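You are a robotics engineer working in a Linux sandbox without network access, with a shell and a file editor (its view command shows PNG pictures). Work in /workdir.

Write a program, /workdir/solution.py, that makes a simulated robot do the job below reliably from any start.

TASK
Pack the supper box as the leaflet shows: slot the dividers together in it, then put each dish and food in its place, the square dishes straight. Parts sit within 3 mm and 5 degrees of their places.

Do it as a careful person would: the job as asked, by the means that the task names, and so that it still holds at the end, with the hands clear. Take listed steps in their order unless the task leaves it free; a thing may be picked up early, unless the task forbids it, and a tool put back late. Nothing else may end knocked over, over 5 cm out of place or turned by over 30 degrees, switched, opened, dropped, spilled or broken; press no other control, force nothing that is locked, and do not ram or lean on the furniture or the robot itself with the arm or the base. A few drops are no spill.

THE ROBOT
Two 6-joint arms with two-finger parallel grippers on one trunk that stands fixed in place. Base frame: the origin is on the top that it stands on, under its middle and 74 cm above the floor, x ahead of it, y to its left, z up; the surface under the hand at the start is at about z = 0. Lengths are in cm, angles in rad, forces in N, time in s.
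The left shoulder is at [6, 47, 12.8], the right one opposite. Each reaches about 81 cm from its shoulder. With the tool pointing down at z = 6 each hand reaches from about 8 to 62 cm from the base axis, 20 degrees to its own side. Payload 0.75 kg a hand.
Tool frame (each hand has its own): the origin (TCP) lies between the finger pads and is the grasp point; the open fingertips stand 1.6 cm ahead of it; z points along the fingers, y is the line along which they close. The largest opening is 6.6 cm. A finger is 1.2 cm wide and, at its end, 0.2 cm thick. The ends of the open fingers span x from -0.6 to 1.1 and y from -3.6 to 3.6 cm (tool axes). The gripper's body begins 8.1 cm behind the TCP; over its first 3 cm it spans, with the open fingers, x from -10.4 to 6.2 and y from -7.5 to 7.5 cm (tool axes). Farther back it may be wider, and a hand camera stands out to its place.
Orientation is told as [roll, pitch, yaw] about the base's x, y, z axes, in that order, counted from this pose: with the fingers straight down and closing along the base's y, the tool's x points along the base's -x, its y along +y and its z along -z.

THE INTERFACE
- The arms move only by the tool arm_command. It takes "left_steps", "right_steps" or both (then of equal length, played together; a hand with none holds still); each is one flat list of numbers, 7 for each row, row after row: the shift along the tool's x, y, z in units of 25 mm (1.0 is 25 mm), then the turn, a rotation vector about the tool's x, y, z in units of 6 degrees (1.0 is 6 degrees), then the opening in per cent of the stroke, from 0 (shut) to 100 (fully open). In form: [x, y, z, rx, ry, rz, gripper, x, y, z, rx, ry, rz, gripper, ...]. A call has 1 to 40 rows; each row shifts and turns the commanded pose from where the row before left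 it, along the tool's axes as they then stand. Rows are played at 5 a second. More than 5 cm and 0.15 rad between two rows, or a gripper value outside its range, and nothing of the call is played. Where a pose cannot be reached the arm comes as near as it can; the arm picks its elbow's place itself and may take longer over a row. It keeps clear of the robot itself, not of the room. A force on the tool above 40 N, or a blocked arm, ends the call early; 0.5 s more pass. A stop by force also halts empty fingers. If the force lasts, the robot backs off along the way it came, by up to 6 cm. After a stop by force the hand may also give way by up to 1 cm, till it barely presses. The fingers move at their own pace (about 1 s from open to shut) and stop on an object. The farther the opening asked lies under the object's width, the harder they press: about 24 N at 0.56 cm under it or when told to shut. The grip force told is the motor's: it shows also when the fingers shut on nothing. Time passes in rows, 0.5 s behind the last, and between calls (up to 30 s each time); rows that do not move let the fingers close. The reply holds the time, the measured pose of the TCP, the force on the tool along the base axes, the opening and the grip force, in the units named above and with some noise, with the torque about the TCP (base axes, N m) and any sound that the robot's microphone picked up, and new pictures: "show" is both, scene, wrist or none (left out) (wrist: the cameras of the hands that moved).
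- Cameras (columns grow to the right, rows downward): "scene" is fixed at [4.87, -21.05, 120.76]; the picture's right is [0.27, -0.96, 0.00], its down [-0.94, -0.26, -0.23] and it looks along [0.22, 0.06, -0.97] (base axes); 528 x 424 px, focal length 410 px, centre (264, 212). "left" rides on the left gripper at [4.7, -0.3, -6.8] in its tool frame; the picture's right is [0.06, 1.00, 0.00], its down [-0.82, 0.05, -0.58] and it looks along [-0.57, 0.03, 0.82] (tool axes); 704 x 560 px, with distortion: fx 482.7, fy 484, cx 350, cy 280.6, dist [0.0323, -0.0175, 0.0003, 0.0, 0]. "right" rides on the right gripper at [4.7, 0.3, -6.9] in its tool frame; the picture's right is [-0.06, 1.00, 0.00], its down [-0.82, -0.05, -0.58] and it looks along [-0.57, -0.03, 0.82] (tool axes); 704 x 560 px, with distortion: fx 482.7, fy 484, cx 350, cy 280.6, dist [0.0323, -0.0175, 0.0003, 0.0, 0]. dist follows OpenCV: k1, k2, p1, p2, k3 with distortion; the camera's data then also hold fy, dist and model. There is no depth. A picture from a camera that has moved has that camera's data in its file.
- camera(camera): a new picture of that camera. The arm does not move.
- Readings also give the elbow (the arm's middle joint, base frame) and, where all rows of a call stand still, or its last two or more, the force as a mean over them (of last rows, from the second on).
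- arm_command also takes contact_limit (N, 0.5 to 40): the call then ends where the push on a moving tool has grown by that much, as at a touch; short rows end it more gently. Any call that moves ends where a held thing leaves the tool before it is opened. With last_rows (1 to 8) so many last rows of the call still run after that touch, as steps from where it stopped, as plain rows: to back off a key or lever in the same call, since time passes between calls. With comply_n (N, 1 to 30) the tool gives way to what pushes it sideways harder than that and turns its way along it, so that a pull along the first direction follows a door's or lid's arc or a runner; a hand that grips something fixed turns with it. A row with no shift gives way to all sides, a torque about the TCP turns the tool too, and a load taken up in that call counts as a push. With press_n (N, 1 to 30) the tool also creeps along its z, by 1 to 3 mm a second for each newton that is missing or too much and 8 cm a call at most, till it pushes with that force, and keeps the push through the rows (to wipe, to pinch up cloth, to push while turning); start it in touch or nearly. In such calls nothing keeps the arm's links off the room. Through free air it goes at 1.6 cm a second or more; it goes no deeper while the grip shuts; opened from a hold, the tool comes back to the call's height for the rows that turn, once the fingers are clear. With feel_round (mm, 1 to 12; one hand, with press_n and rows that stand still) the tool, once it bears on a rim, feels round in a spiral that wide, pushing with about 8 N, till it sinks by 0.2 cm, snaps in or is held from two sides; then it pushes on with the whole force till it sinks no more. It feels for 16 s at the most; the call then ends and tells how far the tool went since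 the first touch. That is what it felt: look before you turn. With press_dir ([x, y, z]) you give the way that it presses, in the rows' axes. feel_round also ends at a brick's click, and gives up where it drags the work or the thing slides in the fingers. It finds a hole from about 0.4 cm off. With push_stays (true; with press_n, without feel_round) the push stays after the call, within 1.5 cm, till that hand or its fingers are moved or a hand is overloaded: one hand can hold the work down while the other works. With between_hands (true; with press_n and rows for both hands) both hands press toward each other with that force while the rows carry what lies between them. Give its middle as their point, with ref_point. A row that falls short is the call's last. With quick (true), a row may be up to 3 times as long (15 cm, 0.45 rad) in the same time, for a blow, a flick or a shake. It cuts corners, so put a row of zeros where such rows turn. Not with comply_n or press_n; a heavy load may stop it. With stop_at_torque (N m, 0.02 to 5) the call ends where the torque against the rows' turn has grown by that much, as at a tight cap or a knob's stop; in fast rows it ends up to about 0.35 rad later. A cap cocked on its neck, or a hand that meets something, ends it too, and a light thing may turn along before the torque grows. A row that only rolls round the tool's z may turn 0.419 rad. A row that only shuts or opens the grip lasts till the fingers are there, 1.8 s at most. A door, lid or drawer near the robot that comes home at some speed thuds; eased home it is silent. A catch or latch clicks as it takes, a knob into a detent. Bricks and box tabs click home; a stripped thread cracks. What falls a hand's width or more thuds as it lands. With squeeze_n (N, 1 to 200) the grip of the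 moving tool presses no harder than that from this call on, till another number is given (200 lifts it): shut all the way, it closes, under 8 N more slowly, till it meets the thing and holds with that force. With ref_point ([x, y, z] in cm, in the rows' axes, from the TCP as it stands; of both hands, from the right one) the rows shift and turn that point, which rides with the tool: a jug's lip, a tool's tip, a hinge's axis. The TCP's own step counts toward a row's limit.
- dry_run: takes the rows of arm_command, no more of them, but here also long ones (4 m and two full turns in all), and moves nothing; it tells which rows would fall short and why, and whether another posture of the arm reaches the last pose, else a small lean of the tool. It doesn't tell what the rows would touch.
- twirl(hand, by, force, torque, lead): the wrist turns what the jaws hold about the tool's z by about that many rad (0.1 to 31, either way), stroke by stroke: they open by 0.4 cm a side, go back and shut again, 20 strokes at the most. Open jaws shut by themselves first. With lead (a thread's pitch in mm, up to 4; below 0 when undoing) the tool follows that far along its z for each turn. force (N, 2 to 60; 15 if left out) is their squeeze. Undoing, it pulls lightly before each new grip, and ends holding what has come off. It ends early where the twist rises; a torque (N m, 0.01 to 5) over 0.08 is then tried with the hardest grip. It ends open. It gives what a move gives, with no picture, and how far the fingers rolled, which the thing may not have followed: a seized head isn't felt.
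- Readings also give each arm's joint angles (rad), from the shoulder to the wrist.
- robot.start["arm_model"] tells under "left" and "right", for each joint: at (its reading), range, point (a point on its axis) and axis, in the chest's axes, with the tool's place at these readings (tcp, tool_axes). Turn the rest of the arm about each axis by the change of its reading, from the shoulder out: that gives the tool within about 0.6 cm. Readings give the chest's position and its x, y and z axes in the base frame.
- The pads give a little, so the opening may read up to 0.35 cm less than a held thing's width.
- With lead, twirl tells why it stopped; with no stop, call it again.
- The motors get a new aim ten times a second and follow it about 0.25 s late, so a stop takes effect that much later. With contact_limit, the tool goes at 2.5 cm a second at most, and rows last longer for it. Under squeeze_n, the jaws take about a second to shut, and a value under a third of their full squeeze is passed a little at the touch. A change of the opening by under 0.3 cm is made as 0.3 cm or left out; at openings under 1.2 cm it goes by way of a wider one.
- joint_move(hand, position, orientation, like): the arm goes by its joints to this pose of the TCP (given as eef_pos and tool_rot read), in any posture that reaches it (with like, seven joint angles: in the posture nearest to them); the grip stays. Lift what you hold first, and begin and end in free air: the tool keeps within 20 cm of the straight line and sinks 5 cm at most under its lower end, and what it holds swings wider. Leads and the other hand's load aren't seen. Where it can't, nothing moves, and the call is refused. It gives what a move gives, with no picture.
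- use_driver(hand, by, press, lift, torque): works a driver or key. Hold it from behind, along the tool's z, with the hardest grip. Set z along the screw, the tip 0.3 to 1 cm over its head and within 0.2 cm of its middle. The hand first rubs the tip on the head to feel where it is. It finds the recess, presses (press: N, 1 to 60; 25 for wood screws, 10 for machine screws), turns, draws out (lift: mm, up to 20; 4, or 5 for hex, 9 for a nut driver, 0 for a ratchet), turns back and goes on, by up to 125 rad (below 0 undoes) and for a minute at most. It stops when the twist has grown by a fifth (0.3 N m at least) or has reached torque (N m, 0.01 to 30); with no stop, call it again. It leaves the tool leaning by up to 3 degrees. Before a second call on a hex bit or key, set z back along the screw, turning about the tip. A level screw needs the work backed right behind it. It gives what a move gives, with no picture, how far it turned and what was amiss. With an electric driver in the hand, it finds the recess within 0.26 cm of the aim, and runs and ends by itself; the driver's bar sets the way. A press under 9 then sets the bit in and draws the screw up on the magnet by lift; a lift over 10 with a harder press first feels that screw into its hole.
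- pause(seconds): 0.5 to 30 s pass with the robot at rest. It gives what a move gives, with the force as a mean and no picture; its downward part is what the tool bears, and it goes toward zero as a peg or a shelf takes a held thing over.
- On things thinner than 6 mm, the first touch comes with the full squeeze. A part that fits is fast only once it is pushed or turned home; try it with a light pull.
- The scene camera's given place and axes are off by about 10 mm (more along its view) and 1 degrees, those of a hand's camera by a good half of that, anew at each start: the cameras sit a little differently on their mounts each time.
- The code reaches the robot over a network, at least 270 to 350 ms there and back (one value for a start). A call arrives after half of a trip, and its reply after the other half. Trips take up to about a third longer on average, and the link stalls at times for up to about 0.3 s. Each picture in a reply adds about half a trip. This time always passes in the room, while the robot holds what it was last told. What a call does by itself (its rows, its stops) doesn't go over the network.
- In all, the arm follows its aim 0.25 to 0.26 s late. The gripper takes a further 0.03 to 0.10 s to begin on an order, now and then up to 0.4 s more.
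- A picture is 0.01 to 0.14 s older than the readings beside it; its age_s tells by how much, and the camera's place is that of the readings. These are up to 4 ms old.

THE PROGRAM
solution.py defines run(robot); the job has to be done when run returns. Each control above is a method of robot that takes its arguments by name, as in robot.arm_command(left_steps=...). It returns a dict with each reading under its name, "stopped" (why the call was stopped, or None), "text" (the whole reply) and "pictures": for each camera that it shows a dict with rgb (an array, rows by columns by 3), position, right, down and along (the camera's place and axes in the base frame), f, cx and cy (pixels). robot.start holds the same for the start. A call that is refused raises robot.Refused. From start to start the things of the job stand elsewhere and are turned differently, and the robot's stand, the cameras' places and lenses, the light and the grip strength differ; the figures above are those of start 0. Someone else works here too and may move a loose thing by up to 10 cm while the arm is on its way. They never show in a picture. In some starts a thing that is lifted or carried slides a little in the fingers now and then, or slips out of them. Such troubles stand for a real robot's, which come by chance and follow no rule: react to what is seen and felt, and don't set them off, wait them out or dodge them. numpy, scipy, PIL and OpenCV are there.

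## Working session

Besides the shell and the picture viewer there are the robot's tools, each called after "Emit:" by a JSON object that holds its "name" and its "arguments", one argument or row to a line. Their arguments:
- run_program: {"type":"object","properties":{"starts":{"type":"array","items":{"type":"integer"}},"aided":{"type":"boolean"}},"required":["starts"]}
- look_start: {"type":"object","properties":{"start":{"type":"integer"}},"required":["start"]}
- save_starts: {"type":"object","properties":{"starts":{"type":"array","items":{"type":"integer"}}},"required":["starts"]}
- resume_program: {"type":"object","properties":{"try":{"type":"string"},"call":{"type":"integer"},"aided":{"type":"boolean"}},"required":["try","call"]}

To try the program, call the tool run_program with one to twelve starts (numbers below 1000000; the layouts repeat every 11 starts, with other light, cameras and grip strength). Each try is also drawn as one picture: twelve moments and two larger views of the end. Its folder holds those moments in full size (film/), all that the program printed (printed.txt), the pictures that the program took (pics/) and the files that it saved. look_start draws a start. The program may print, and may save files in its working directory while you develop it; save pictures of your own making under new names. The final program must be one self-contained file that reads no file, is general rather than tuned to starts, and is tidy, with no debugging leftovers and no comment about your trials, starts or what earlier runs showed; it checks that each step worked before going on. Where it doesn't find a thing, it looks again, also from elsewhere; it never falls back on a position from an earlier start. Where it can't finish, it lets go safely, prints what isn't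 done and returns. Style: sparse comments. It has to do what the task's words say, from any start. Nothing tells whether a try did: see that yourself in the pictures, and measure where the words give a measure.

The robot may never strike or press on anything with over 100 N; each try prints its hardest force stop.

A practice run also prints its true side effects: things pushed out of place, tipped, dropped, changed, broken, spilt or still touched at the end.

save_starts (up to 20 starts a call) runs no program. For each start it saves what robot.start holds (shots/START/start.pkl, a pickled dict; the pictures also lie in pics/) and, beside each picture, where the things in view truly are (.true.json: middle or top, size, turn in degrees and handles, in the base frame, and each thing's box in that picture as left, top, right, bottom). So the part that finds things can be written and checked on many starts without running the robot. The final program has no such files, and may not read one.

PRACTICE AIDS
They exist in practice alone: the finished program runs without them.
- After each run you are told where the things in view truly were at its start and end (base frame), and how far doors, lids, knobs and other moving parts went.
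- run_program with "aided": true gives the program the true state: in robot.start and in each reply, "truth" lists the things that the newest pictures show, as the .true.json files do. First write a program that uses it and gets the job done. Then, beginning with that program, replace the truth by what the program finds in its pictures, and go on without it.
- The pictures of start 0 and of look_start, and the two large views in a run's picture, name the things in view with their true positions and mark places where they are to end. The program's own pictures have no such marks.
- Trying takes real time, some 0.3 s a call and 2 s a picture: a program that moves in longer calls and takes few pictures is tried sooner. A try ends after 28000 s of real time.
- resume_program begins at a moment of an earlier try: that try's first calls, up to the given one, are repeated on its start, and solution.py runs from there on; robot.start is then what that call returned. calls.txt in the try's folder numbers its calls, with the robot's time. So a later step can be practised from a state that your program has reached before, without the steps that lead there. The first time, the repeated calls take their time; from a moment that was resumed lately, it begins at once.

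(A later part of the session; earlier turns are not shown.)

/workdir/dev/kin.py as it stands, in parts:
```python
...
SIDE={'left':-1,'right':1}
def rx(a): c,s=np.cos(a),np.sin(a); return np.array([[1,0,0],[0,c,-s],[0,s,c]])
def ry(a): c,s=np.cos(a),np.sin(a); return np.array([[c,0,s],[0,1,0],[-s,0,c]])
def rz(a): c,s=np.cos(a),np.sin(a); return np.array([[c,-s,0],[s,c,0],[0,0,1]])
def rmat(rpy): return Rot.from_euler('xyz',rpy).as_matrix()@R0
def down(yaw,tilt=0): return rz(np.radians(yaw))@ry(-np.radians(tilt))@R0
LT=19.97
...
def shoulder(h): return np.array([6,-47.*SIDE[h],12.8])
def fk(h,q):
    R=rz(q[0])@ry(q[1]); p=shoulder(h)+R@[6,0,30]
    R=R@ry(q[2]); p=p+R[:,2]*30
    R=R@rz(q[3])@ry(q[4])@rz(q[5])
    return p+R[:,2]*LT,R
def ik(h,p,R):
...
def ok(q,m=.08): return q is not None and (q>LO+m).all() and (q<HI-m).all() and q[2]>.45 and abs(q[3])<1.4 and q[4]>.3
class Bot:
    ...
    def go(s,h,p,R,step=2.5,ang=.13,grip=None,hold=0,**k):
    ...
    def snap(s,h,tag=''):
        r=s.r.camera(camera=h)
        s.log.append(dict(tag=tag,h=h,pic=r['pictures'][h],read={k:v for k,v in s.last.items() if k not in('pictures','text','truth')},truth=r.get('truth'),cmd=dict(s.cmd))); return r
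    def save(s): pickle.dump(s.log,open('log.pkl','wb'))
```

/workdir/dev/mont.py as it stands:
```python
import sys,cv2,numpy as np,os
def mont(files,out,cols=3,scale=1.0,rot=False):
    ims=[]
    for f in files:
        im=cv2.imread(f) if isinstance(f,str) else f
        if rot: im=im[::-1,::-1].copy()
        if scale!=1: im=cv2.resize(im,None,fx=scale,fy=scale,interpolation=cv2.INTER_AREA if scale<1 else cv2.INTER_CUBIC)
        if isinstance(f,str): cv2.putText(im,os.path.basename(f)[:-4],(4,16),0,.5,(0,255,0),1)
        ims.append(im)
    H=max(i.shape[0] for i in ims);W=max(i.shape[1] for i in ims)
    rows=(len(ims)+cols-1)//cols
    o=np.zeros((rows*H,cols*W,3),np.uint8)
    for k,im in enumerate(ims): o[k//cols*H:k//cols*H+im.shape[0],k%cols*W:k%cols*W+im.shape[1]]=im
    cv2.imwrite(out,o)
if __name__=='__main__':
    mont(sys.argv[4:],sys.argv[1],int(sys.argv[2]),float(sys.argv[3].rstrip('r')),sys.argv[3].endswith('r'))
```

```bash
cd /workdir; ls -la --time-style=full-iso runs/004_start8/ runs/004_start6/ | cut -c25-; grep -c short runs/004_*/printed.txt; python3 - <<'EOF'
import sys; sys.path.insert(0,'/workdir/dev')
from kin import *
from mont import mont
for st in (8,6):
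  L=pickle.load(open(f'/workdir/runs/004_start{st}/log.pkl','rb'))
  for h in SIDE:
    A=[]
    for e in L:
        if e['h']!=h: continue
        p,R=np.array(e['read'][h+'_eef_pos']),rmat(e['read'][h+'_tool_rot']); c=e['pic']
        A.append(np.r_[R.T@(c['position']-p),R.T@c['right'],R.T@c['along']])
    print(np.round(np.mean(A,0),4),np.round(np.std(A,0),4))
  mont([e['pic']['rgb'][...,::-1].copy() for e in L[2:92:4]],f'w/m{st}.png',6,.4)
EOF
```

```text
      4096 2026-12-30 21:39:26.999157702 +0000 .
      4096 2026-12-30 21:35:39.299148098 +0000 ..
      3836 1970-01-01 00:00:00.000000000 +0000 calls.txt
      4096 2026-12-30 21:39:26.983157702 +0000 film
   1370805 1970-01-01 00:00:00.000000000 +0000 film.png
 109184874 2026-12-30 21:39:18.427157341 +0000 log.pkl
     12288 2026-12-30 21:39:16.444398523 +0000 pics
     11051 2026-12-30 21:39:18.367157338 +0000 printed.txt
      4412 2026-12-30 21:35:39.305192673 +0000 solution.py



      4096 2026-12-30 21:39:15.327157210 +0000 .
      4096 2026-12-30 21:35:39.299148098 +0000 ..
      3846 1970-01-01 00:00:00.000000000 +0000 calls.txt
      4096 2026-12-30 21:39:15.307157209 +0000 film
   1332686 1970-01-01 00:00:00.000000000 +0000 film.png
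 109193337 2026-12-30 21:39:06.763156849 +0000 log.pkl
     12288 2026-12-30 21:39:04.933459240 +0000 pics
     11023 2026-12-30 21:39:06.559156840 +0000 printed.txt
      4412 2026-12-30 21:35:38.686171130 +0000 solution.py
runs/004_start6/printed.txt:0
runs/004_start8/printed.txt:0
[ 4.7305e+00 -3.1950e-01 -6.8452e+00  6.0500e-02  9.9820e-01 -3.0000e-04
 -5.7400e-01  3.5100e-02  8.1810e-01] [0.0561 0.0647 0.0309 0.0006 0.0001 0.0012 0.0007 0.001  0.0005]
[ 4.7066e+00  2.8850e-01 -6.8732e+00 -5.8800e-02  9.9830e-01  5.0000e-04
 -5.7390e-01 -3.4200e-02  8.1820e-01] [0.0196 0.0259 0.0206 0.0006 0.0001 0.0008 0.0008 0.0008 0.0006]
[ 4.6557e+00 -3.6360e-01 -6.8324e+00  6.1400e-02  9.9810e-01 -7.0000e-04
 -5.7430e-01  3.5900e-02  8.1780e-01] [0.0767 0.0636 0.0413 0.0006 0.0001 0.0015 0.0009 0.0012 0.0007]
[ 4.7164e+00  2.7210e-01 -6.8801e+00 -5.7900e-02  9.9830e-01  7.0000e-04
 -5.7420e-01 -3.3900e-02  8.1800e-01] [0.0219 0.024  0.0155 0.0007 0.0001 0.0009 0.0008 0.0007 0.0006]
```

View /workdir/w/m8.png

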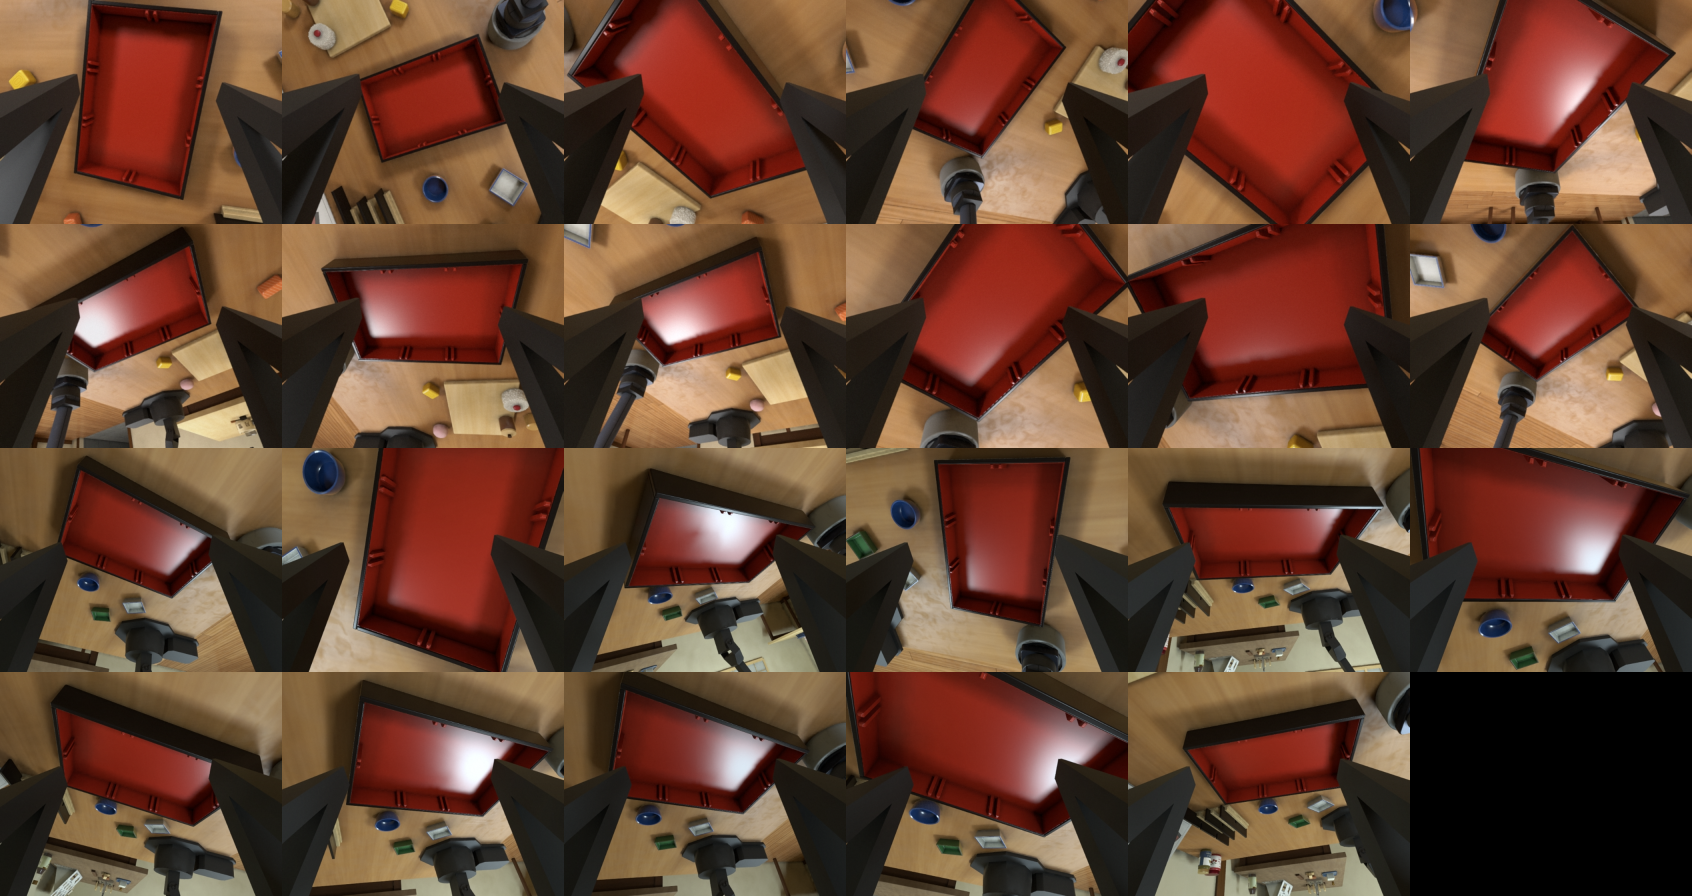

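```bash
cd /workdir; df -h /workdir | tail -1; cat > dev/fit0.py <<'EOF'
import sys; sys.path.insert(0,'/workdir/dev')
from kin import *
import cv2
from scipy.optimize import least_squares
def undist(pic):
    K=np.array([[pic['f'],0,pic['cx']],[0,pic.get('fy',pic['f']),pic['cy']],[0,0,1.]])
    im=pic['rgb']
    if 'dist' in pic:
        m=cv2.initUndistortRectifyMap(K,np.array(pic['dist'],float),None,K,im.shape[1::-1],cv2.CV_32FC1)
        im=cv2.remap(im,*m,cv2.INTER_CUBIC,borderMode=cv2.BORDER_REPLICATE)
    return im,K
def campose(pic):
    R=np.array([pic['right'],pic['down'],pic['along']]).T
    u,_,v=np.linalg.svd(R)
    return np.array(pic['position'],float),u@v
def proj(K,c,R,P):
    X=(P-c)@R
    return X[:,:2]/np.maximum(X[:,2:],1e-3)*[K[0,0],K[1,1]]+K[:2,2]
def fingermask(ims):
    g=np.percentile(np.array([i.max(2) for i in ims]),75,axis=0)
    m=(g<85).astype(np.uint8)
    m=cv2.morphologyEx(m,cv2.MORPH_OPEN,np.ones((5,5)))
    n,l,st,_=cv2.connectedComponentsWithStats(m)
    out=np.zeros_like(m)
    for k in np.argsort(-st[1:,4])[:2]+1:
        cv2.fillConvexPoly(out,cv2.convexHull(np.argwhere(l==k)[:,::-1].astype(np.int32)),1)
    return cv2.dilate(out,np.ones((9,9)))
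def boxedges(c,D):
    # c: camera in box frame; D=(inner a, inner b, inner z, outer a, outer b, outer z)
    P=[];T=[];kind=[]
    for ax,sg in((0,1),(0,-1),(1,1),(1,-1)):
        L=(9.0,13.5)[ax]-.5; s=np.linspace(-L,L,int(L*4))
        for k,(o,z) in enumerate(((D[ax],D[2]),(D[3+ax],D[5]))):
            out=c[ax]*sg>o
            if k==1 and out: continue
            p=np.zeros((len(s),3)); p[:,ax]=sg*o; p[:,1-ax]=s; p[:,2]=z
            if k==0 and out: p[:,ax]=sg*(D[ax]+D[6]); p[:,2]=D[7]
            t=np.zeros(3); t[1-ax]=sg*(1 if ax==0 else -1)
            P.append(p);T.append(np.tile(t,(len(s),1)));kind.append(np.full(len(s),k+2*out))
    return np.vstack(P),np.vstack(T),np.concatenate(kind)
def search(im,mask,uv,n,kind,r):
    s=np.arange(-r-3,r+3.01,.5)
    t=n[:,::-1]*[1,-1]
    pr=0
    for o in(-2,0,2):
        xy=(uv[:,None]+s[None,:,None]*n[:,None]+o*t[:,None]).astype(np.float32)
        pr=pr+cv2.remap(im,xy[...,0],xy[...,1],cv2.INTER_LINEAR)/3
    red=pr[...,0]-pr[...,1]; lum=pr.mean(2)
    f=np.where((kind!=1)[:,None],-red,lum)
    g=f[:,4:]-f[:,:-4]; ss=s[2:-2]
    # darkness on the rim side
    k=np.argmax(g[:,2:-2],1)+2; i=np.arange(len(k))
    a,b,c=g[i,k-1],g[i,k],g[i,k+1]
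    d=ss[k]+.5*np.clip((a-c)/(2*np.minimum(a-2*b+c,-1e-6)),-1,1)
    q=uv+d[:,None]*n
    H,W=mask.shape
    good=(b>12)&(q[:,0]>5)&(q[:,0]<W-6)&(q[:,1]>5)&(q[:,1]<H-6)
    good&=mask[np.clip(q[:,1].astype(int),0,H-1),np.clip(q[:,0].astype(int),0,W-1)]==0
    return q,good
D0=np.array([13.5,9.0,4.35,14.1,9.6,4.35,0,4.35])
def fitbox(im,K,mask,c,R,D=D0,rs=(45,25,12,6,3,3)):
    imf=im.astype(np.float32)
    for r in rs:
        P,T,kind=boxedges(c,D)
        uv=proj(K,c,R,P); t=proj(K,c,R,P+.01*T)-uv; t/=np.linalg.norm(t,axis=1)[:,None]
        n=np.c_[-t[:,1],t[:,0]]
        q,good=search(imf,mask,uv,n,kind,r)
        good&=((P-c)@R)[:,2]>3
        if r>10: good&=kind!=1
        if good.sum()<20: return None
        def res(x): return np.r_[((proj(K,c+x[:3],R@Rot.from_rotvec(x[3:]).as_matrix(),P[good])-q[good])*n[good]).sum(1),x[:3]/3,x[3:]/.1]
        o=least_squares(res,np.zeros(6),loss='cauchy',f_scale=max(r/6,.5))
        c=c+o.x[:3];R=R@Rot.from_rotvec(o.x[3:]).as_matrix()
    e=o.fun[:-6]; inl=np.abs(e)<1.5
    cov=np.linalg.inv(o.jac.T@o.jac)
    return dict(c=c,R=R,rms=np.sqrt(np.mean(e[inl]**2)),n=inl.sum(),frac=inl.mean(),q=q,nrm=n,good=good,kind=kind,P=P,sd=np.sqrt(np.diag(cov)),c0=c)
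def draw(im,K,f):
    o=im[...,::-1].copy()
    for u,q,g in zip(proj(K,f['c'],f['R'],f['P']),f['q'],f['good']):
        if g: cv2.circle(o,tuple(np.round(q).astype(int)),1,(0,255,0) if np.linalg.norm(u-q)<2 else (255,0,0),-1)
    return o
if __name__=='__main__':
  from mont import mont
  for st,(bx,by,yaw) in ((8,(23.1,7.2,-7)),(6,(35.4,-6.4,-82))):
    L=pickle.load(open(f'/workdir/runs/004_start{st}/log.pkl','rb'))
    Rb=rz(np.radians(yaw)); pb=np.array([bx,by,0]); out=[]; dr=[]
    for h in SIDE:
        E=[e for e in L if e['h']==h and e['tag']=='box']
        U=[undist(e['pic']) for e in E]; mask=fingermask([u[0] for u in U])
        for e,(im,K) in zip(E,U):
            c,R=campose(e['pic'])
            f=fitbox(im,K,mask,Rb.T@(c-pb),Rb.T@R)
            if f is None: print('none'); continue
            ct,Rt=Rb@f['c']+pb,Rb@f['R']
            if len(out)%6==0: print(st,h,np.round(ct-c,2),np.round(np.degrees(Rot.from_matrix(Rt@R.T).as_rotvec()),2),'rms %.2f n %d frac %.2f'%(f['rms'],f['n'],f['frac']),np.round(f['sd'][:3],3))
            out.append(dict(h=h,f=f,K=K,c=c,R=R,read=e['read'],cmd=e['cmd'],Rb=Rb,pb=pb)); dr.append(draw(im,K,f))
    pickle.dump(out,open(f'/workdir/w/fit{st}.pkl','wb'))
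    mont(dr[::8],f'/workdir/w/m{st}.png',4,.6)
EOF
time python3 dev/fit0.py
```

```text
/dev/vda        252G  1.8G   80G   3% /
8 left [ 0.03 -0.4   0.14] [-1.54  0.69 -0.23] rms 0.38 n 336 frac 1.00 [0.108 0.109 0.038]
8 left [-0.07  0.43 -0.08] [-1.55  0.26 -1.02] rms 0.48 n 332 frac 1.00 [0.146 0.267 0.078]
8 left [-0.1   0.24 -0.26] [-1.47  0.53 -0.77] rms 0.29 n 218 frac 0.92 [0.229 0.128 0.092]
8 left [-0.33 -0.02 -0.37] [-1.28  0.77 -0.69] rms 0.30 n 241 frac 1.00 [0.14  0.07  0.117]
8 left [-0.28 -0.04 -0.09] [-1.3  -0.39 -0.03] rms 0.39 n 218 frac 0.92 [0.168 0.031 0.168]
8 left [-0.03  0.4  -0.12] [-1.78 -0.   -0.75] rms 0.41 n 297 frac 0.97 [0.096 0.192 0.122]
8 left [-0.22  0.41 -0.26] [-1.83  0.65 -0.39] rms 0.39 n 174 frac 0.89 [0.135 0.096 0.062]
8 left [ 0.18 -0.24  0.08] [-1.79  0.58 -0.07] rms 0.36 n 199 frac 0.95 [0.062 0.09  0.028]
8 right [-0.9  -0.02 -0.62] [ 1.12  0.54 -5.16] rms 0.27 n 221 frac 0.90 [0.141 0.042 0.118]
8 right [-0.44 -0.08 -0.73] [ 1.73  0.24 -4.72] rms 0.32 n 190 frac 0.92 [0.106 0.059 0.066]
8 right [ 0.13 -0.5  -0.88] [ 2.98  1.16 -4.57] rms 0.45 n 287 frac 0.86 [0.065 0.109 0.07 ]
8 right [-0.72 -0.25 -0.76] [ 0.68  0.43 -5.11] rms 0.51 n 187 frac 0.89 [0.052 0.12  0.143]
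8 right [-0.83  0.19 -0.88] [ 1.89  1.56 -5.28] rms 0.27 n 216 frac 1.00 [0.163 0.03  0.084]
8 right [-0.87  0.52 -0.78] [ 1.46  2.07 -5.25] rms 0.34 n 216 frac 0.99 [0.111 0.019 0.032]
8 right [-0.84  0.11 -0.74] [ 1.25  1.15 -5.5 ] rms 0.29 n 173 frac 0.99 [0.097 0.019 0.07 ]
6 left [ 0.59 -0.17 -0.89] [ 3.27 -3.23  1.09] rms 0.30 n 215 frac 1.00 [0.067 0.033 0.069]
6 left [ 0.27 -0.21 -0.79] [ 4.05 -2.34  0.09] rms 0.40 n 189 frac 0.96 [0.034 0.108 0.07 ]
6 left [ 0.31 -0.23 -0.62] [ 3.65 -2.5   0.16] rms 0.32 n 194 frac 0.91 [0.025 0.081 0.047]
6 left [ 0.27 -0.32 -0.35] [ 2.59 -2.02  0.85] rms 0.52 n 254 frac 1.00 [0.086 0.118 0.03 ]
6 left [-0.28 -0.23 -0.49] [ 3.96 -1.33  1.73] rms 0.30 n 221 frac 0.93 [0.029 0.051 0.069]
6 left [ 0.27 -0.28 -0.45] [ 3.16 -1.61 -0.51] rms 0.53 n 187 frac 0.96 [0.014 0.074 0.052]
6 left [ 0.29 -0.29 -0.71] [ 4.08 -2.39  1.62] rms 0.36 n 184 frac 0.99 [0.085 0.124 0.126]
6 left [-0.15 -0.63 -1.39] [ 4.82 -1.15 -0.84] rms 0.48 n 211 frac 1.00 [0.078 0.14  0.049]
6 right [-0.42  0.61  0.76] [-2.74 -1.81  1.85] rms 0.53 n 318 frac 1.00 [0.174 0.266 0.097]
6 right [0.39 0.22 0.07] [-3.49 -3.23  3.32] rms 0.15 n 186 frac 1.00 [0.055 0.02  0.027]
6 right [0.48 0.22 0.41] [-2.95 -3.75  3.46] rms 0.18 n 185 frac 0.99 [0.052 0.03  0.089]
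6 right [ 0.33  0.42 -0.07] [-3.18 -2.69  2.94] rms 0.47 n 267 frac 1.00 [0.159 0.135 0.052]
6 right [0.25 0.49 0.58] [-2.32 -1.81  3.26] rms 0.43 n 211 frac 0.98 [0.043 0.06  0.031]
6 right [0.29 0.23 0.51] [-3.04 -2.08  3.68] rms 0.24 n 237 frac 1.00 [0.022 0.051 0.063]
6 right [0.02 0.1  0.  ] [-4.   -2.76  2.29] rms 0.14 n 173 frac 1.00 [0.101 0.046 0.046]
real	0m12.608s
user	0m12.751s
sys	0m0.782s
```

View /workdir/w/m6.png

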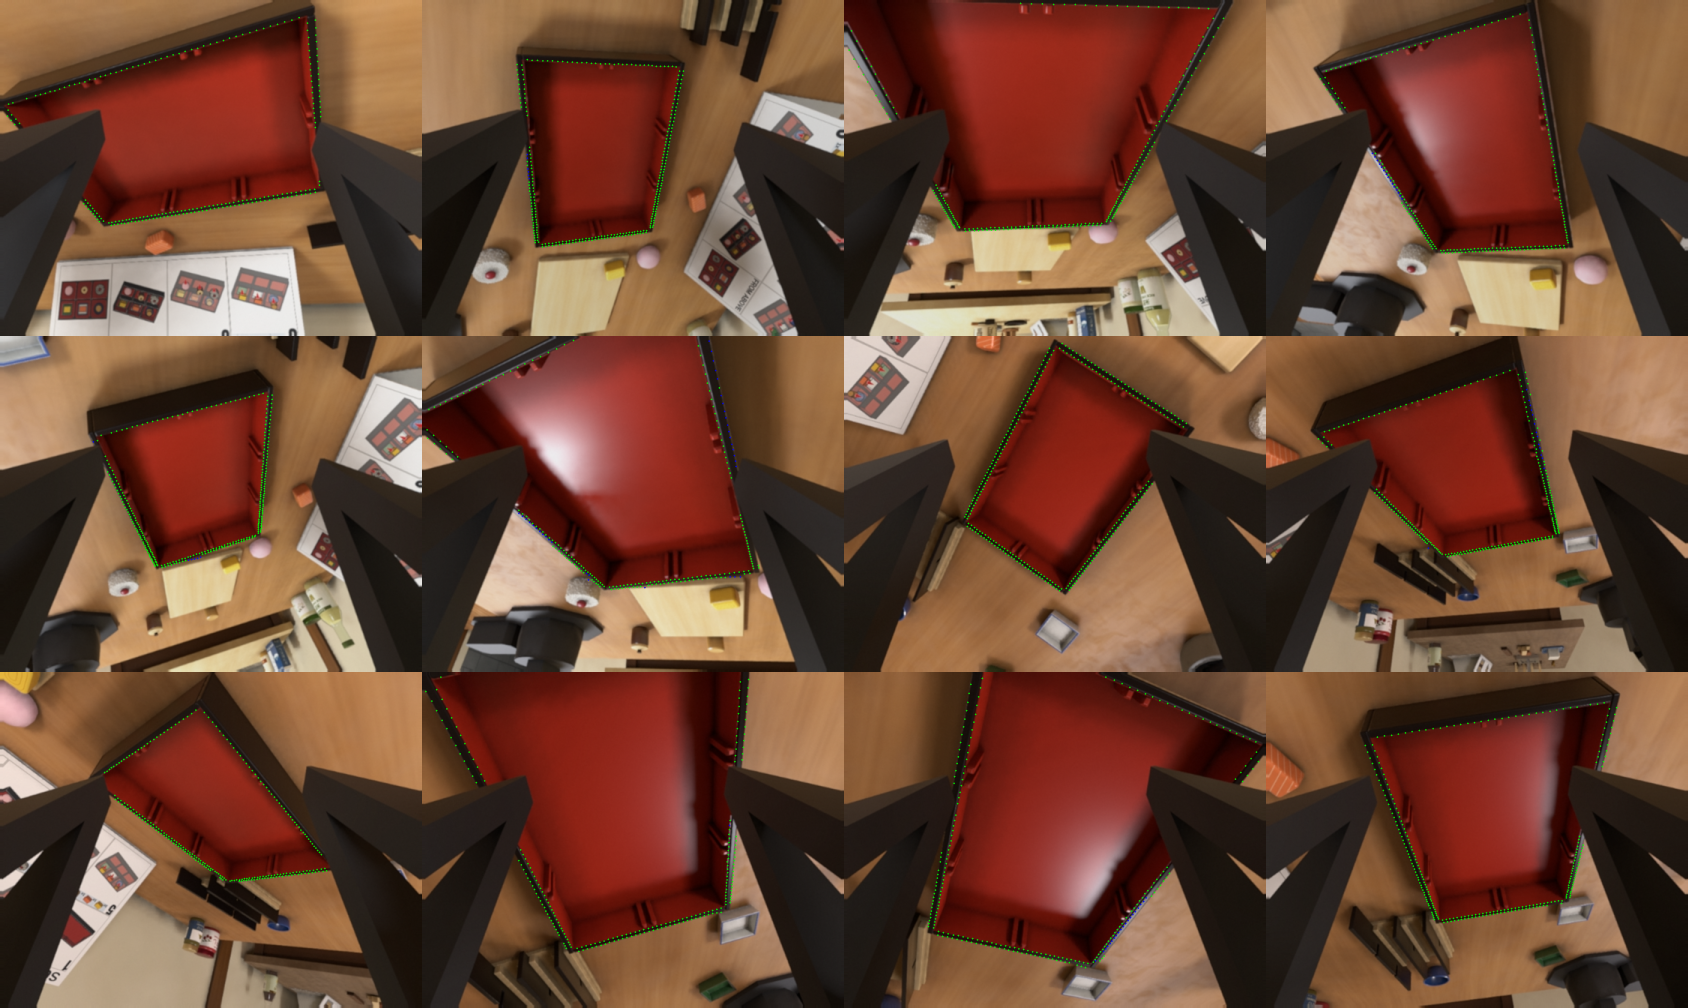

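```bash
cd /workdir; cat > dev/model0.py <<'EOF'
import sys; sys.path.insert(0,'/workdir/dev')
from fit0 import *
np.set_printoptions(precision=3,suppress=True,linewidth=170)
def mount(h):
    s=SIDE[h]; 
    r=np.array([-.0595*s,.9982,0]); a=np.array([-.574,-.0345*s,.818]); R=np.array([r,np.cross(a,r),a]).T
    u,_,v=np.linalg.svd(R); return np.array([4.7,.3*s,-6.87]),u@v
def chain(h,q):
    R=rz(q[0]); p=shoulder(h); P=[p,p]; A=[R[:,2],R[:,1]]
    R=R@ry(q[1]); p=p+R@[6,0,30]; P.append(p); A.append(R[:,1])
    R=R@ry(q[2]); p=p+R[:,2]*30; P+=[p,p,p]; A.append(R[:,2])
    R=R@rz(q[3]); A.append(R[:,1]); R=R@ry(q[4])@rz(q[5]); A.append(R[:,2])
    return np.array(P),np.array(A),p+R[:,2]*LT,R
def torque(h,q):
    P,A,p,R=chain(h,q)
    M=[(1,1.2,(P[1]+P[2])/2),(2,1.1,(P[2]+P[3])/2),(4,.4,P[3]),(6,.9,P[3]+R[:,2]*9-R[:,0]*1)]
    return np.array([sum(A[j]@np.cross(c-P[j],[0,0,-9.81*m])/100 for k,m,c in M if j<=k) for j in range(6)])
def prep(st,h,src='cam'):
    E=[e for e in pickle.load(open(f'/workdir/w/fit{st}.pkl','rb')) if e['h']==h]
    pm,Rm=mount(h); prev=None
    for e in E:
        if src=='cam': Rt=e['R']@Rm.T; pt=e['c']-Rt@pm
        else: pt,Rt=np.array(e['read'][h+'_eef_pos']),rmat(e['read'][h+'_tool_rot'])
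        e['q']=ik(h,pt,Rt); e['tau']=torque(h,e['q']); e['qc']=ik(h,*e['cmd'][h])
        e['dir']=np.sign(e['qc']-prev) if prev is not None else np.zeros(6); prev=e['qc']
        f=e['f']; r=((proj(e['K'],f['c'],f['R'],f['P'])-f['q'])*f['nrm']).sum(1)
        e['use']=f['good']&(np.abs(r)<1.5)&(np.arange(len(r))%3==0)
    return E
NP=dict(off=6,mnt=6,base=6,flex=6,back=6,dirn=6,link=5,sinq=6,cosq=6,f=1,dim=8)
def predict(h,e,X):
    q=e['q']+X['off']+X['flex']*e['tau']*.01+X['back']*np.tanh(e['tau']/.05)+X['dirn']*e['dir']+X['sinq']*np.sin(e['q'])+X['cosq']*np.cos(e['q'])
    L=X['link']
    R=rz(q[0])@ry(q[1]); p=R@[6,L[3],30+L[0]]
    R=R@ry(q[2]); p=p+R[:,2]*(30+L[1])
    R=R@rz(q[3]); p=p+R[:,1]*L[4]; R=R@ry(q[4])@rz(q[5]); p=p+R[:,2]*LT
    pm,Rm=mount(h); p=p+R@(pm+X['mnt'][:3]); R=R@Rot.from_rotvec(X['mnt'][3:]).as_matrix()@Rm
    Rb=Rot.from_rotvec(X['base'][3:]).as_matrix()
    return Rb@p+shoulder(h)+X['base'][:3],Rb@R
SD=dict(off=[.05]*6,mnt=[.5]*3+[.02]*3,base=[.3]*3+[.01]*3,flex=[1]*6,back=[.02]*6,dirn=[.01]*6,link=[.5]*5,sinq=[.02]*6,cosq=[.02]*6,f=[.01],dim=[.1]*8)
def run(E,h,keys,show=True):
    def unpack(x):
        X={k:np.zeros(n) for k,n in NP.items()}; i=0
        for k in keys: X[k]=x[i:i+NP[k]]; i+=NP[k]
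        return X
    sd=np.concatenate([SD[k] for k in keys])
    def res(x):
        X=unpack(x); out=[]
        for e in E:
            c,R=predict(h,e,X); f=e['f']; u=e['use']; K=e['K'].copy(); K[:2,:2]*=1+X['f'][0]
            P=boxedges(f['c0'],D0+X['dim'])[0] if 'dim' in keys else f['P']
            if len(P)!=len(u): P=f['P']
            out.append(((proj(K,e['Rb'].T@(c-e['pb']),e['Rb'].T@R,P[u])-f['q'][u])*f['nrm'][u]).sum(1))
        return np.concatenate(out+[x/sd*3])
    o=least_squares(res,np.zeros(len(sd)),x_scale=sd,max_nfev=12)
    X=unpack(o.x); print('  ',keys,'rms %.3f'%np.sqrt(np.mean(o.fun[:-len(sd)]**2)))
    if show:
        for k in keys: print('        ',k,X[k]*(np.array([1,1,1,57.3,57.3,57.3]) if k in('mnt','base') else 57.3 if k in('off','back','dirn','sinq','cosq') else 1))
    return X
if __name__=='__main__':
  st=int(sys.argv[1])
  for h in SIDE:
    print(st,h)
    E=prep(st,h,'tool'); run(E,h,['off','mnt','base','flex','back'],False)
    E=prep(st,h)
    run(E,h,['off','mnt'],False)
    run(E,h,['off','mnt','base'],False)
    run(E,h,['off','mnt','base','flex'],False)
    run(E,h,['off','mnt','base','flex','back'])
    run(E,h,['off','mnt','base','flex','back','dirn'],False)
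    run(E,h,['off','mnt','base','flex','back','sinq','cosq'],False)
    run(E,h,list(NP))
EOF
export OMP_NUM_THREADS=1 OPENBLAS_NUM_THREADS=1; (python3 dev/model0.py 8 > w/o8.txt & python3 dev/model0.py 6 > w/o6.txt; wait); cat w/o8.txt w/o6.txt
```

```text
8 left
   ['off', 'mnt', 'base', 'flex', 'back'] rms 0.530
   ['off', 'mnt'] rms 0.849
   ['off', 'mnt', 'base'] rms 0.458
   ['off', 'mnt', 'base', 'flex'] rms 0.452
   ['off', 'mnt', 'base', 'flex', 'back'] rms 0.451
         off [-0.178 -0.368 -0.136 -0.934 -0.653  0.055]
         mnt [-0.11  -0.436  0.327 -0.198  0.158  0.2  ]
         base [ 0.135  0.193  0.032 -0.093  0.534 -0.007]
         flex [ 0.    -0.001  0.009  0.162 -0.195  0.002]
         back [-0.    -0.058 -0.022 -0.004  0.006 -0.009]
   ['off', 'mnt', 'base', 'flex', 'back', 'dirn'] rms 0.447
   ['off', 'mnt', 'base', 'flex', 'back', 'sinq', 'cosq'] rms 0.440
   ['off', 'mnt', 'base', 'flex', 'back', 'dirn', 'link', 'sinq', 'cosq', 'f', 'dim'] rms 0.323
         off [-0.115 -0.318 -0.275 -0.951 -0.615  0.028]
         mnt [-0.101 -0.443  0.239 -0.197  0.213  0.198]
         base [ 0.136  0.139 -0.025 -0.25   0.458 -0.005]
         flex [-0.    -0.017  0.102  0.217 -0.063  0.005]
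         back [-0.    -0.044 -0.044  0.009  0.015 -0.002]
         dirn [ 0.003  0.004  0.001 -0.004 -0.002  0.002]
         link [-0.081 -0.009  0.     0.048  0.022]
         sinq [ 0.026  0.165 -0.017 -0.014 -0.087 -0.019]
         cosq [-0.111  0.008  0.017 -0.045 -0.013  0.038]
         f [0.]
         dim [ 0.018  0.019 -0.026 -0.032 -0.03   0.021  0.02   0.008]
8 right
   ['off', 'mnt', 'base', 'flex', 'back'] rms 0.545
   ['off', 'mnt'] rms 0.648
   ['off', 'mnt', 'base'] rms 0.456
   ['off', 'mnt', 'base', 'flex'] rms 0.453
   ['off', 'mnt', 'base', 'flex', 'back'] rms 0.450
         off [-0.688 -0.485  0.28   1.057 -1.061  3.858]
         mnt [0.155 0.261 0.879 0.33  0.419 0.509]
         base [-0.621  0.15   0.011 -0.149  0.253 -0.028]
         flex [ 0.     0.008 -0.049 -0.155 -0.017 -0.003]
         back [ 0.    -0.078  0.045 -0.004 -0.024 -0.016]
   ['off', 'mnt', 'base', 'flex', 'back', 'dirn'] rms 0.435
   ['off', 'mnt', 'base', 'flex', 'back', 'sinq', 'cosq'] rms 0.440
   ['off', 'mnt', 'base', 'flex', 'back', 'dirn', 'link', 'sinq', 'cosq', 'f', 'dim'] rms 0.328
         off [-0.721 -0.305  0.325  1.141 -1.314  3.9  ]
         mnt [0.125 0.278 0.965 0.334 0.451 0.508]
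         base [-0.586  0.124  0.04  -0.004  0.216 -0.029]
         flex [ 0.    -0.016 -0.078 -0.466  0.337  0.001]
         back [ 0.    -0.049  0.052 -0.005 -0.022  0.069]
         dirn [ 0.002 -0.003 -0.009 -0.011 -0.005  0.007]
         link [-0.056 -0.006  0.     0.016 -0.03 ]
         sinq [ 0.057  0.144  0.011 -0.192  0.234 -0.009]
         cosq [ 0.036 -0.001 -0.052 -0.078 -0.021 -0.037]
         f [-0.]
         dim [ 0.001  0.014 -0.053 -0.056 -0.03   0.018  0.004  0.031]
6 left
   ['off', 'mnt', 'base', 'flex', 'back'] rms 0.764
   ['off', 'mnt'] rms 1.305
   ['off', 'mnt', 'base'] rms 0.656
   ['off', 'mnt', 'base', 'flex'] rms 0.634
   ['off', 'mnt', 'base', 'flex', 'back'] rms 0.612
         off [-0.754 -0.028  0.261  3.722  1.99  -1.194]
         mnt [-0.085 -0.032  0.434 -0.372 -0.441 -0.175]
         base [ 0.343 -0.429  0.092  0.553  0.167 -0.03 ]
         flex [ 0.    -0.015 -0.127 -0.009 -0.015  0.011]
         back [-0.    -0.005  0.042 -0.018 -0.174  0.028]
   ['off', 'mnt', 'base', 'flex', 'back', 'dirn'] rms 0.597
   ['off', 'mnt', 'base', 'flex', 'back', 'sinq', 'cosq'] rms 0.586
   ['off', 'mnt', 'base', 'flex', 'back', 'dirn', 'link', 'sinq', 'cosq', 'f', 'dim'] rms 0.388
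         off [-0.674  0.224 -0.273  3.859  1.916 -1.194]
         mnt [-0.059 -0.042  0.482 -0.378 -0.453 -0.171]
         base [ 0.23  -0.215  0.118  0.35   0.04  -0.027]
         flex [ 0.    -0.033  0.092 -0.085  0.031  0.003]
         back [ 0.     0.036 -0.044  0.003 -0.057 -0.007]
         dirn [ 0.006 -0.009  0.001 -0.004  0.001 -0.015]
         link [ 0.098  0.064  0.    -0.048  0.024]
         sinq [ 0.073  0.29  -0.149  0.003 -0.047  0.035]
         cosq [-0.033  0.091 -0.235 -0.121 -0.217 -0.021]
         f [0.001]
         dim [ 0.053  0.049 -0.045  0.005 -0.018 -0.004  0.037  0.006]
6 right
   ['off', 'mnt', 'base', 'flex', 'back'] rms 0.567
   ['off', 'mnt'] rms 1.287
   ['off', 'mnt', 'base'] rms 0.516
   ['off', 'mnt', 'base', 'flex'] rms 0.508
   ['off', 'mnt', 'base', 'flex', 'back'] rms 0.505
         off [ 1.012  0.607 -0.043 -3.012  1.211 -1.643]
         mnt [-0.204  0.208 -0.469  0.569 -0.806 -0.358]
         base [ 0.389  0.213  0.131 -0.227 -0.327  0.04 ]
         flex [-0.    -0.02  -0.086 -0.011  0.146 -0.005]
         back [-0.     0.097 -0.007  0.    -0.017 -0.015]
   ['off', 'mnt', 'base', 'flex', 'back', 'dirn'] rms 0.490
   ['off', 'mnt', 'base', 'flex', 'back', 'sinq', 'cosq'] rms 0.487
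   ['off', 'mnt', 'base', 'flex', 'back', 'dirn', 'link', 'sinq', 'cosq', 'f', 'dim'] rms 0.302
         off [ 0.959  0.382  0.068 -2.961  0.964 -1.646]
         mnt [-0.162  0.202 -0.448  0.553 -0.821 -0.355]
         base [ 0.277  0.012  0.097 -0.149 -0.359  0.038]
         flex [ 0.     0.07  -0.082  0.041 -0.102  0.001]
         back [-0.     0.061  0.011  0.004 -0.    -0.015]
         dirn [-0.    -0.016 -0.008  0.005 -0.01   0.01 ]
         link [ 0.101  0.138 -0.     0.048 -0.02 ]
         sinq [-0.017 -0.4   -0.204 -0.007  0.224 -0.007]
         cosq [ 0.14  -0.003 -0.014 -0.076  0.034  0.009]
         f [0.001]
         dim [ 0.055  0.043 -0.045 -0.008 -0.02   0.006  0.024  0.028]
```

```bash
cd /workdir; python3 - <<'EOF'
import sys; sys.path.insert(0,'/workdir/dev')
from model0 import *
for st in (8,6):
  for h in SIDE:
    E=prep(st,h)[1:]
    d=np.degrees(np.array([e['q']-e['qc'] for e in E])); S=np.array([e['dir'] for e in E]); T=np.array([e['tau'] for e in E])
    dq=np.degrees(np.abs(np.diff([e['qc'] for e in prep(st,h)],axis=0)))
    print(st,h)
    for j in range(6):
        m=dq[:,j]>3
        A=np.c_[np.ones(len(E)),S[:,j],T[:,j]-T[:,j].mean(),S[:,j]*(np.abs(T[:,j])-np.abs(T[:,j]).mean())][m]
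        x=np.linalg.lstsq(A,d[m,j],rcond=1e-6)[0]
        print('  j',j,'const,dir,tau,dir*tau',x,'tau mean %.2f'%T[:,j].mean(),'resid %.3f'%np.std(A@x-d[m,j]))
EOF
cat dev/kin.py > solution.py; cat >> solution.py <<'EOF'
def run(robot):
    import builtins,io,contextlib
    with open('out.txt','w') as f, contextlib.redirect_stdout(f): main(robot)
def main(robot):
    b=Bot(robot); rng=np.random.default_rng(1)
    T={t['name']:t for t in robot.start['truth']}
    c=np.array(T['lacquer supper box']['centre'])
    park={'left':([30,50,25],down(0)),'right':([30,-50,25],down(0))}
    for h in park: b.go(h,*park[h])
    for h in park:
        S=shoulder(h); n=0
        while n<14:
            az=np.degrees(np.arctan2(*(c-S)[1::-1]))
            R=down(az+rng.uniform(-130,130),rng.uniform(-35,25))@rx(rng.uniform(-.3,.3))
            look=R@np.array([-.5,0,.866]); d=rng.uniform(24,42)
            p=c+rng.uniform(-2,2,3)-look*d-R@[4.7,0,-6.8]
            q=ik(h,p,R)
            if not ok(q) or p[2]<13 or p[0]>42 or np.hypot(p[0],p[1])<22 or p[0]<12: continue
            p0,Ra=b.cmd[h]; qa=ik(h,p0,Ra)
            if not all(ok(ik(h,p0+(p-p0)*t,fk(h,qa+(q-qa)*t)[1]),.02) and np.hypot(*(p0+(p-p0)*t)[:2])>20 for t in np.linspace(0,1,10)): continue
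            n+=1
            b.go(h,p,R,step=4,hold=2); b.snap(h,'box')
        b.go(h,*park[h])
    # fingers against the bare top
    for h,p in(('left',[12,24,9]),('right',[20,-22,14])):
        p=[34,46,10] if h=='left' else [40,-60,12]
        b.go(h,p,down(0,-20))
        for g in(100,80,60,40,20,9,0):
            b.go(h,p,down(0,-20),grip=g,hold=5); b.snap(h,'open')
        b.go(h,*park[h],grip=100)
    # each hand seen by the other
    b.go('left',[30,12,14],down(0))
    for p,R in(([30,-14,14],down(90,40)),([30,-20,18],down(90,55)),([14,-8,14],down(50,45)),([20,-10,20],down(70,35)),([44,-12,16],down(120,45))):
        if ok(ik('right',p,R)): b.go('right',p,R,hold=2); b.snap('right','other')
    b.go('right',[30,-20,16],down(90,50))
    for yaw in(-90,-45,-180+15,45):
        if ok(ik('left',[30,10,14],down(yaw))): b.go('left',[30,10,14],down(yaw),hold=2); b.snap('right','other')
    b.go('left',[30,10,14],down(-90),hold=5,grip=0); b.snap('right','other')
    b.go('left',[30,10,14],down(0),hold=5,grip=0); b.snap('right','other')
    b.save()
EOF
```

```text
8 left
  j 0 const,dir,tau,dir*tau [-0.078 -0.005  0.     0.   ] tau mean 0.00 resid 0.227
  j 1 const,dir,tau,dir*tau [ 0.155 -0.626  0.127 -0.01 ] tau mean 7.67 resid 0.216
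  j 2 const,dir,tau,dir*tau [ 0.145 -0.393  0.767 -0.416] tau mean 5.35 resid 0.397
  j 3 const,dir,tau,dir*tau [ 0.253 -0.24  -0.968 -0.645] tau mean 0.12 resid 0.164
  j 4 const,dir,tau,dir*tau [-0.019 -0.185 -0.31   0.587] tau mean 0.03 resid 0.270
  j 5 const,dir,tau,dir*tau [-0.263 -0.142 -0.498 -8.123] tau mean -0.00 resid 0.263
8 right
  j 0 const,dir,tau,dir*tau [0.017 0.025 0.    0.   ] tau mean 0.00 resid 0.187
  j 1 const,dir,tau,dir*tau [-0.319 -0.801  0.061 -0.04 ] tau mean 9.93 resid 0.294
  j 2 const,dir,tau,dir*tau [ 0.924 -0.552 -1.631  0.895] tau mean 5.48 resid 0.408
  j 3 const,dir,tau,dir*tau [-0.19  -0.132 -0.841  0.021] tau mean -0.09 resid 0.164
  j 4 const,dir,tau,dir*tau [-0.438 -0.253  0.052  0.769] tau mean 0.14 resid 0.340
  j 5 const,dir,tau,dir*tau [-0.07  -0.119 -3.324  2.509] tau mean -0.00 resid 0.264
6 left
  j 0 const,dir,tau,dir*tau [-0.255 -0.062  0.     0.   ] tau mean 0.00 resid 0.160
  j 1 const,dir,tau,dir*tau [ 0.467 -0.637  0.135 -0.037] tau mean 10.03 resid 0.341
  j 2 const,dir,tau,dir*tau [-0.157 -0.439  2.597 -0.153] tau mean 5.53 resid 0.486
  j 3 const,dir,tau,dir*tau [ 0.209 -0.252 -1.097 -0.322] tau mean 0.08 resid 0.172
  j 4 const,dir,tau,dir*tau [-0.033 -0.231 -2.52  -1.479] tau mean 0.19 resid 0.340
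  j 5 const,dir,tau,dir*tau [-0.344 -0.15   0.888  1.457] tau mean -0.00 resid 0.227
6 right
  j 0 const,dir,tau,dir*tau [ 0.05  -0.032  0.     0.   ] tau mean 0.00 resid 0.106
  j 1 const,dir,tau,dir*tau [ 0.324 -0.632  0.071 -0.056] tau mean 8.92 resid 0.258
  j 2 const,dir,tau,dir*tau [-0.004 -0.395  1.013 -0.695] tau mean 5.44 resid 0.396
  j 3 const,dir,tau,dir*tau [-0.137 -0.13  -0.354  0.474] tau mean 0.02 resid 0.167
  j 4 const,dir,tau,dir*tau [ 0.083 -0.186 -0.464  0.072] tau mean 0.09 resid 0.252
  j 5 const,dir,tau,dir*tau [-0.135 -0.172  1.049  5.366] tau mean 0.00 resid 0.201
```

Emit:
{"name": "run_program", "arguments": {
  "starts": [8,19,30],
  "aided": true
}}

```text
start 8: the program ran to its end; ended at 228 s after 116 calls; force stops 0; side effects: none; picture: runs/005_start8/film.png
truly, at the start (base frame, cm): lacquer supper box middle [23.1, 7.2, 2.2], turned -7.0 degrees; long divider middle [51.1, 29.6, 2.4], turned -89.0 degrees; short divider middle [42.2, 29.5, 2.4], turned -89.0 degrees; short divider middle [46.7, 29.5, 2.4], turned -89.0 degrees; little blue bowl middle [30.1, 25.1, 1.3], turned 2.0 degrees; square white dish middle [15.8, 30.5, 0.9], turned -146.0 degrees; square green dish middle [23.6, 40.2, 0.9], turned -71.0 degrees; simmered radish round middle [45.3, -29.5, 1.6], turned 108.0 degrees; grilled salmon piece middle [49.0, -6.1, 1.2], turned -166.0 degrees; rolled omelette slice middle [20.4, -15.7, 1.2], turned -51.0 degrees; moulded rice cake middle [39.8, -17.9, 3.1], turned 25.0 degrees; lidded soy pot middle [38.7, -28.6, 3.7], turned 100.0 degrees; food board middle [32.4, -26.0, 0.6], turned -90.0 degrees; divider rack middle [46.7, 29.5, 0.8], turned -89.0 degrees; leaflet middle [66.0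, 7.0, 13.3], turned -90.0 degrees
truly, at the end (base frame, cm): lacquer supper box middle [23.1, 7.2, 2.2], turned -7.0 degrees; long divider middle [51.1, 29.6, 2.4], turned -89.0 degrees; short divider middle [42.2, 29.5, 2.4], turned -89.0 degrees; short divider middle [46.7, 29.5, 2.4], turned -89.0 degrees; little blue bowl middle [30.1, 25.1, 1.3], turned 2.0 degrees; square white dish middle [15.8, 30.5, 0.9], turned -146.0 degrees; square green dish middle [23.6, 40.2, 0.9], turned -71.0 degrees; simmered radish round middle [45.3, -29.5, 1.6], turned 108.0 degrees; grilled salmon piece middle [49.0, -6.1, 1.2], turned -166.0 degrees; rolled omelette slice middle [20.4, -15.7, 1.2], turned -51.0 degrees; moulded rice cake middle [39.8, -17.9, 3.1], turned 25.0 degrees; lidded soy pot middle [38.7, -28.6, 3.7], turned 100.0 degrees; food board middle [32.4, -26.0, 0.6], turned -90.0 degrees; divider rack middle [46.7, 29.5, 0.8], turned -89.0 degrees; leaflet middle [66.0, 7.0, 13.3], turned -90.0 degrees

start 19: the program ran to its end; ended at 225 s after 116 calls; force stops 0; side effects: none; picture: runs/005_start19/film.png
truly, at the start (base frame, cm): lacquer supper box middle [23.1, 7.2, 2.2], turned -7.0 degrees; long divider middle [51.1, 29.6, 2.4], turned -89.0 degrees; short divider middle [42.1, 29.5, 2.4], turned -89.0 degrees; short divider middle [46.6, 29.6, 2.4], turned -89.0 degrees; little blue bowl middle [30.1, 25.1, 1.3], turned 2.0 degrees; square white dish middle [15.8, 30.5, 0.9], turned -146.0 degrees; square green dish middle [23.5, 40.2, 0.9], turned -71.0 degrees; grilled salmon piece middle [49.0, -6.1, 1.2], turned -166.0 degrees; rolled omelette slice middle [20.4, -15.7, 1.2], turned -51.0 degrees;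 moulded rice cake middle [39.8, -17.9, 3.1], turned 25.0 degrees; lidded soy pot middle [38.7, -28.6, 3.7], turned 100.0 degrees; pink bean sweet middle [20.0, -36.3, 1.6], turned -29.0 degrees; food board middle [32.4, -26.0, 0.6], turned -90.0 degrees; divider rack middle [46.6, 29.6, 0.8], turned -89.0 degrees; leaflet middle [66.0, 7.0, 13.3], turned -90.0 degrees
truly, at the end (base frame, cm): lacquer supper box middle [23.1, 7.2, 2.2], turned -7.0 degrees; long divider middle [51.1, 29.6, 2.4], turned -89.0 degrees; short divider middle [42.1, 29.5, 2.4], turned -89.0 degrees; short divider middle [46.6, 29.6, 2.4], turned -89.0 degrees; little blue bowl middle [30.1, 25.1, 1.3], turned 2.0 degrees; square white dish middle [15.8, 30.5, 0.9], turned -146.0 degrees; square green dish middle [23.5, 40.2, 0.9], turned -71.0 degrees; simmered radish round middle [45.3, -29.5, 1.6], turned 108.0 degrees; grilled salmon piece middle [49.0, -6.1, 1.2], turned -166.0 degrees; rolled omelette slice middle [20.4, -15.7, 1.2], turned -51.0 degrees; moulded rice cake middle [39.8, -17.9, 3.1], turned 25.0 degrees; lidded soy pot middle [38.7, -28.6, 3.7], turned 100.0 degrees; pink bean sweet middle [20.0, -36.3, 1.6], turned -29.0 degrees; food board middle [32.4, -26.0, 0.6], turned -90.0 degrees; divider rack middle [46.6, 29.6, 0.8], turned -89.0 degrees; leaflet middle [66.0, 7.0, 13.3], turned -90.0 degrees

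start 30: the program ran to its end; ended at 226 s after 116 calls; force stops 0; side effects: none; picture: runs/005_start30/film.png
truly, at the start (base frame, cm): lacquer supper box middle [23.1, 7.2, 2.2], turned -7.0 degrees; long divider middle [51.1, 29.6, 2.4], turned -89.0 degrees; short divider middle [42.1, 29.5, 2.4], turned -89.0 degrees; short divider middle [46.6, 29.6, 2.4], turned -89.0 degrees; little blue bowl middle [30.1, 25.1, 1.3], turned 2.0 degrees; square white dish middle [15.8, 30.5, 0.9], turned -146.0 degrees; square green dish middle [23.5, 40.2, 0.9], turned -71.0 degrees; simmered radish round middle [45.3, -29.5, 1.6], turned 108.0 degrees; grilled salmon piece middle [49.0, -6.1, 1.2], turned -166.0 degrees; rolled omelette slice middle [20.4, -15.7, 1.2], turned -51.0 degrees; moulded rice cake middle [39.8, -17.9, 3.1], turned 25.0 degrees; lidded soy pot middle [38.7, -28.6, 3.7], turned 100.0 degrees; pink bean sweet middle [20.0, -36.3, 1.6], turned -29.0 degrees; divider rack middle [46.6, 29.6, 0.8], turned -89.0 degrees; food board middle [32.4, -26.0, 0.6], turned -90.0 degrees; leaflet middle [66.0, 7.0, 13.3], turned -90.0 degrees
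truly, at the end (base frame, cm): lacquer supper box middle [23.1, 7.2, 2.2], turned -7.0 degrees; long divider middle [51.1, 29.6, 2.4], turned -89.0 degrees; short divider middle [42.1, 29.5, 2.4], turned -89.0 degrees; short divider middle [46.6, 29.6, 2.4], turned -89.0 degrees; little blue bowl middle [30.1, 25.1, 1.3], turned 2.0 degrees; square white dish middle [15.8, 30.5, 0.9], turned -146.0 degrees; square green dish middle [23.5, 40.2, 0.9], turned -71.0 degrees; simmered radish round middle [45.3, -29.5, 1.6], turned 108.0 degrees; grilled salmon piece middle [49.0, -6.1, 1.2], turned -166.0 degrees; rolled omelette slice middle [20.4, -15.7, 1.2], turned -51.0 degrees; moulded rice cake middle [39.8, -17.9, 3.1], turned 25.0 degrees; lidded soy pot middle [38.7, -28.6, 3.7], turned 100.0 degrees; pink bean sweet middle [20.0, -36.3, 1.6], turned -29.0 degrees; food board middle [32.4, -26.0, 0.6], turned -90.0 degrees; divider rack middle [46.6, 29.6, 0.8], turned -89.0 degrees; leaflet middle [66.0, 7.0, 13.3], turned -90.0 degrees
```

```bash
cd /workdir; python3 - <<'EOF'
import sys; sys.path.insert(0,'/workdir/dev')
from kin import *
from mont import mont
L=pickle.load(open(f'/workdir/runs/005_start19/log.pkl','rb'))
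mont([e['pic']['rgb'][...,::-1].copy() for e in L if e['tag']=='open'],'w/a.png',5,.5)
mont([e['pic']['rgb'][...,::-1].copy() for e in L if e['tag']=='other'],'w/b.png',4,.65,True)
print([(e['read'][e['h']+'_opening']) for e in L if e['tag']=='open'])
EOF
```

```text
[6.61, 5.28, 3.99, 2.58, 1.29, 0.61, 0.0, 6.61, 5.28, 3.99, 2.58, 1.29, 0.61, 0.0]
```

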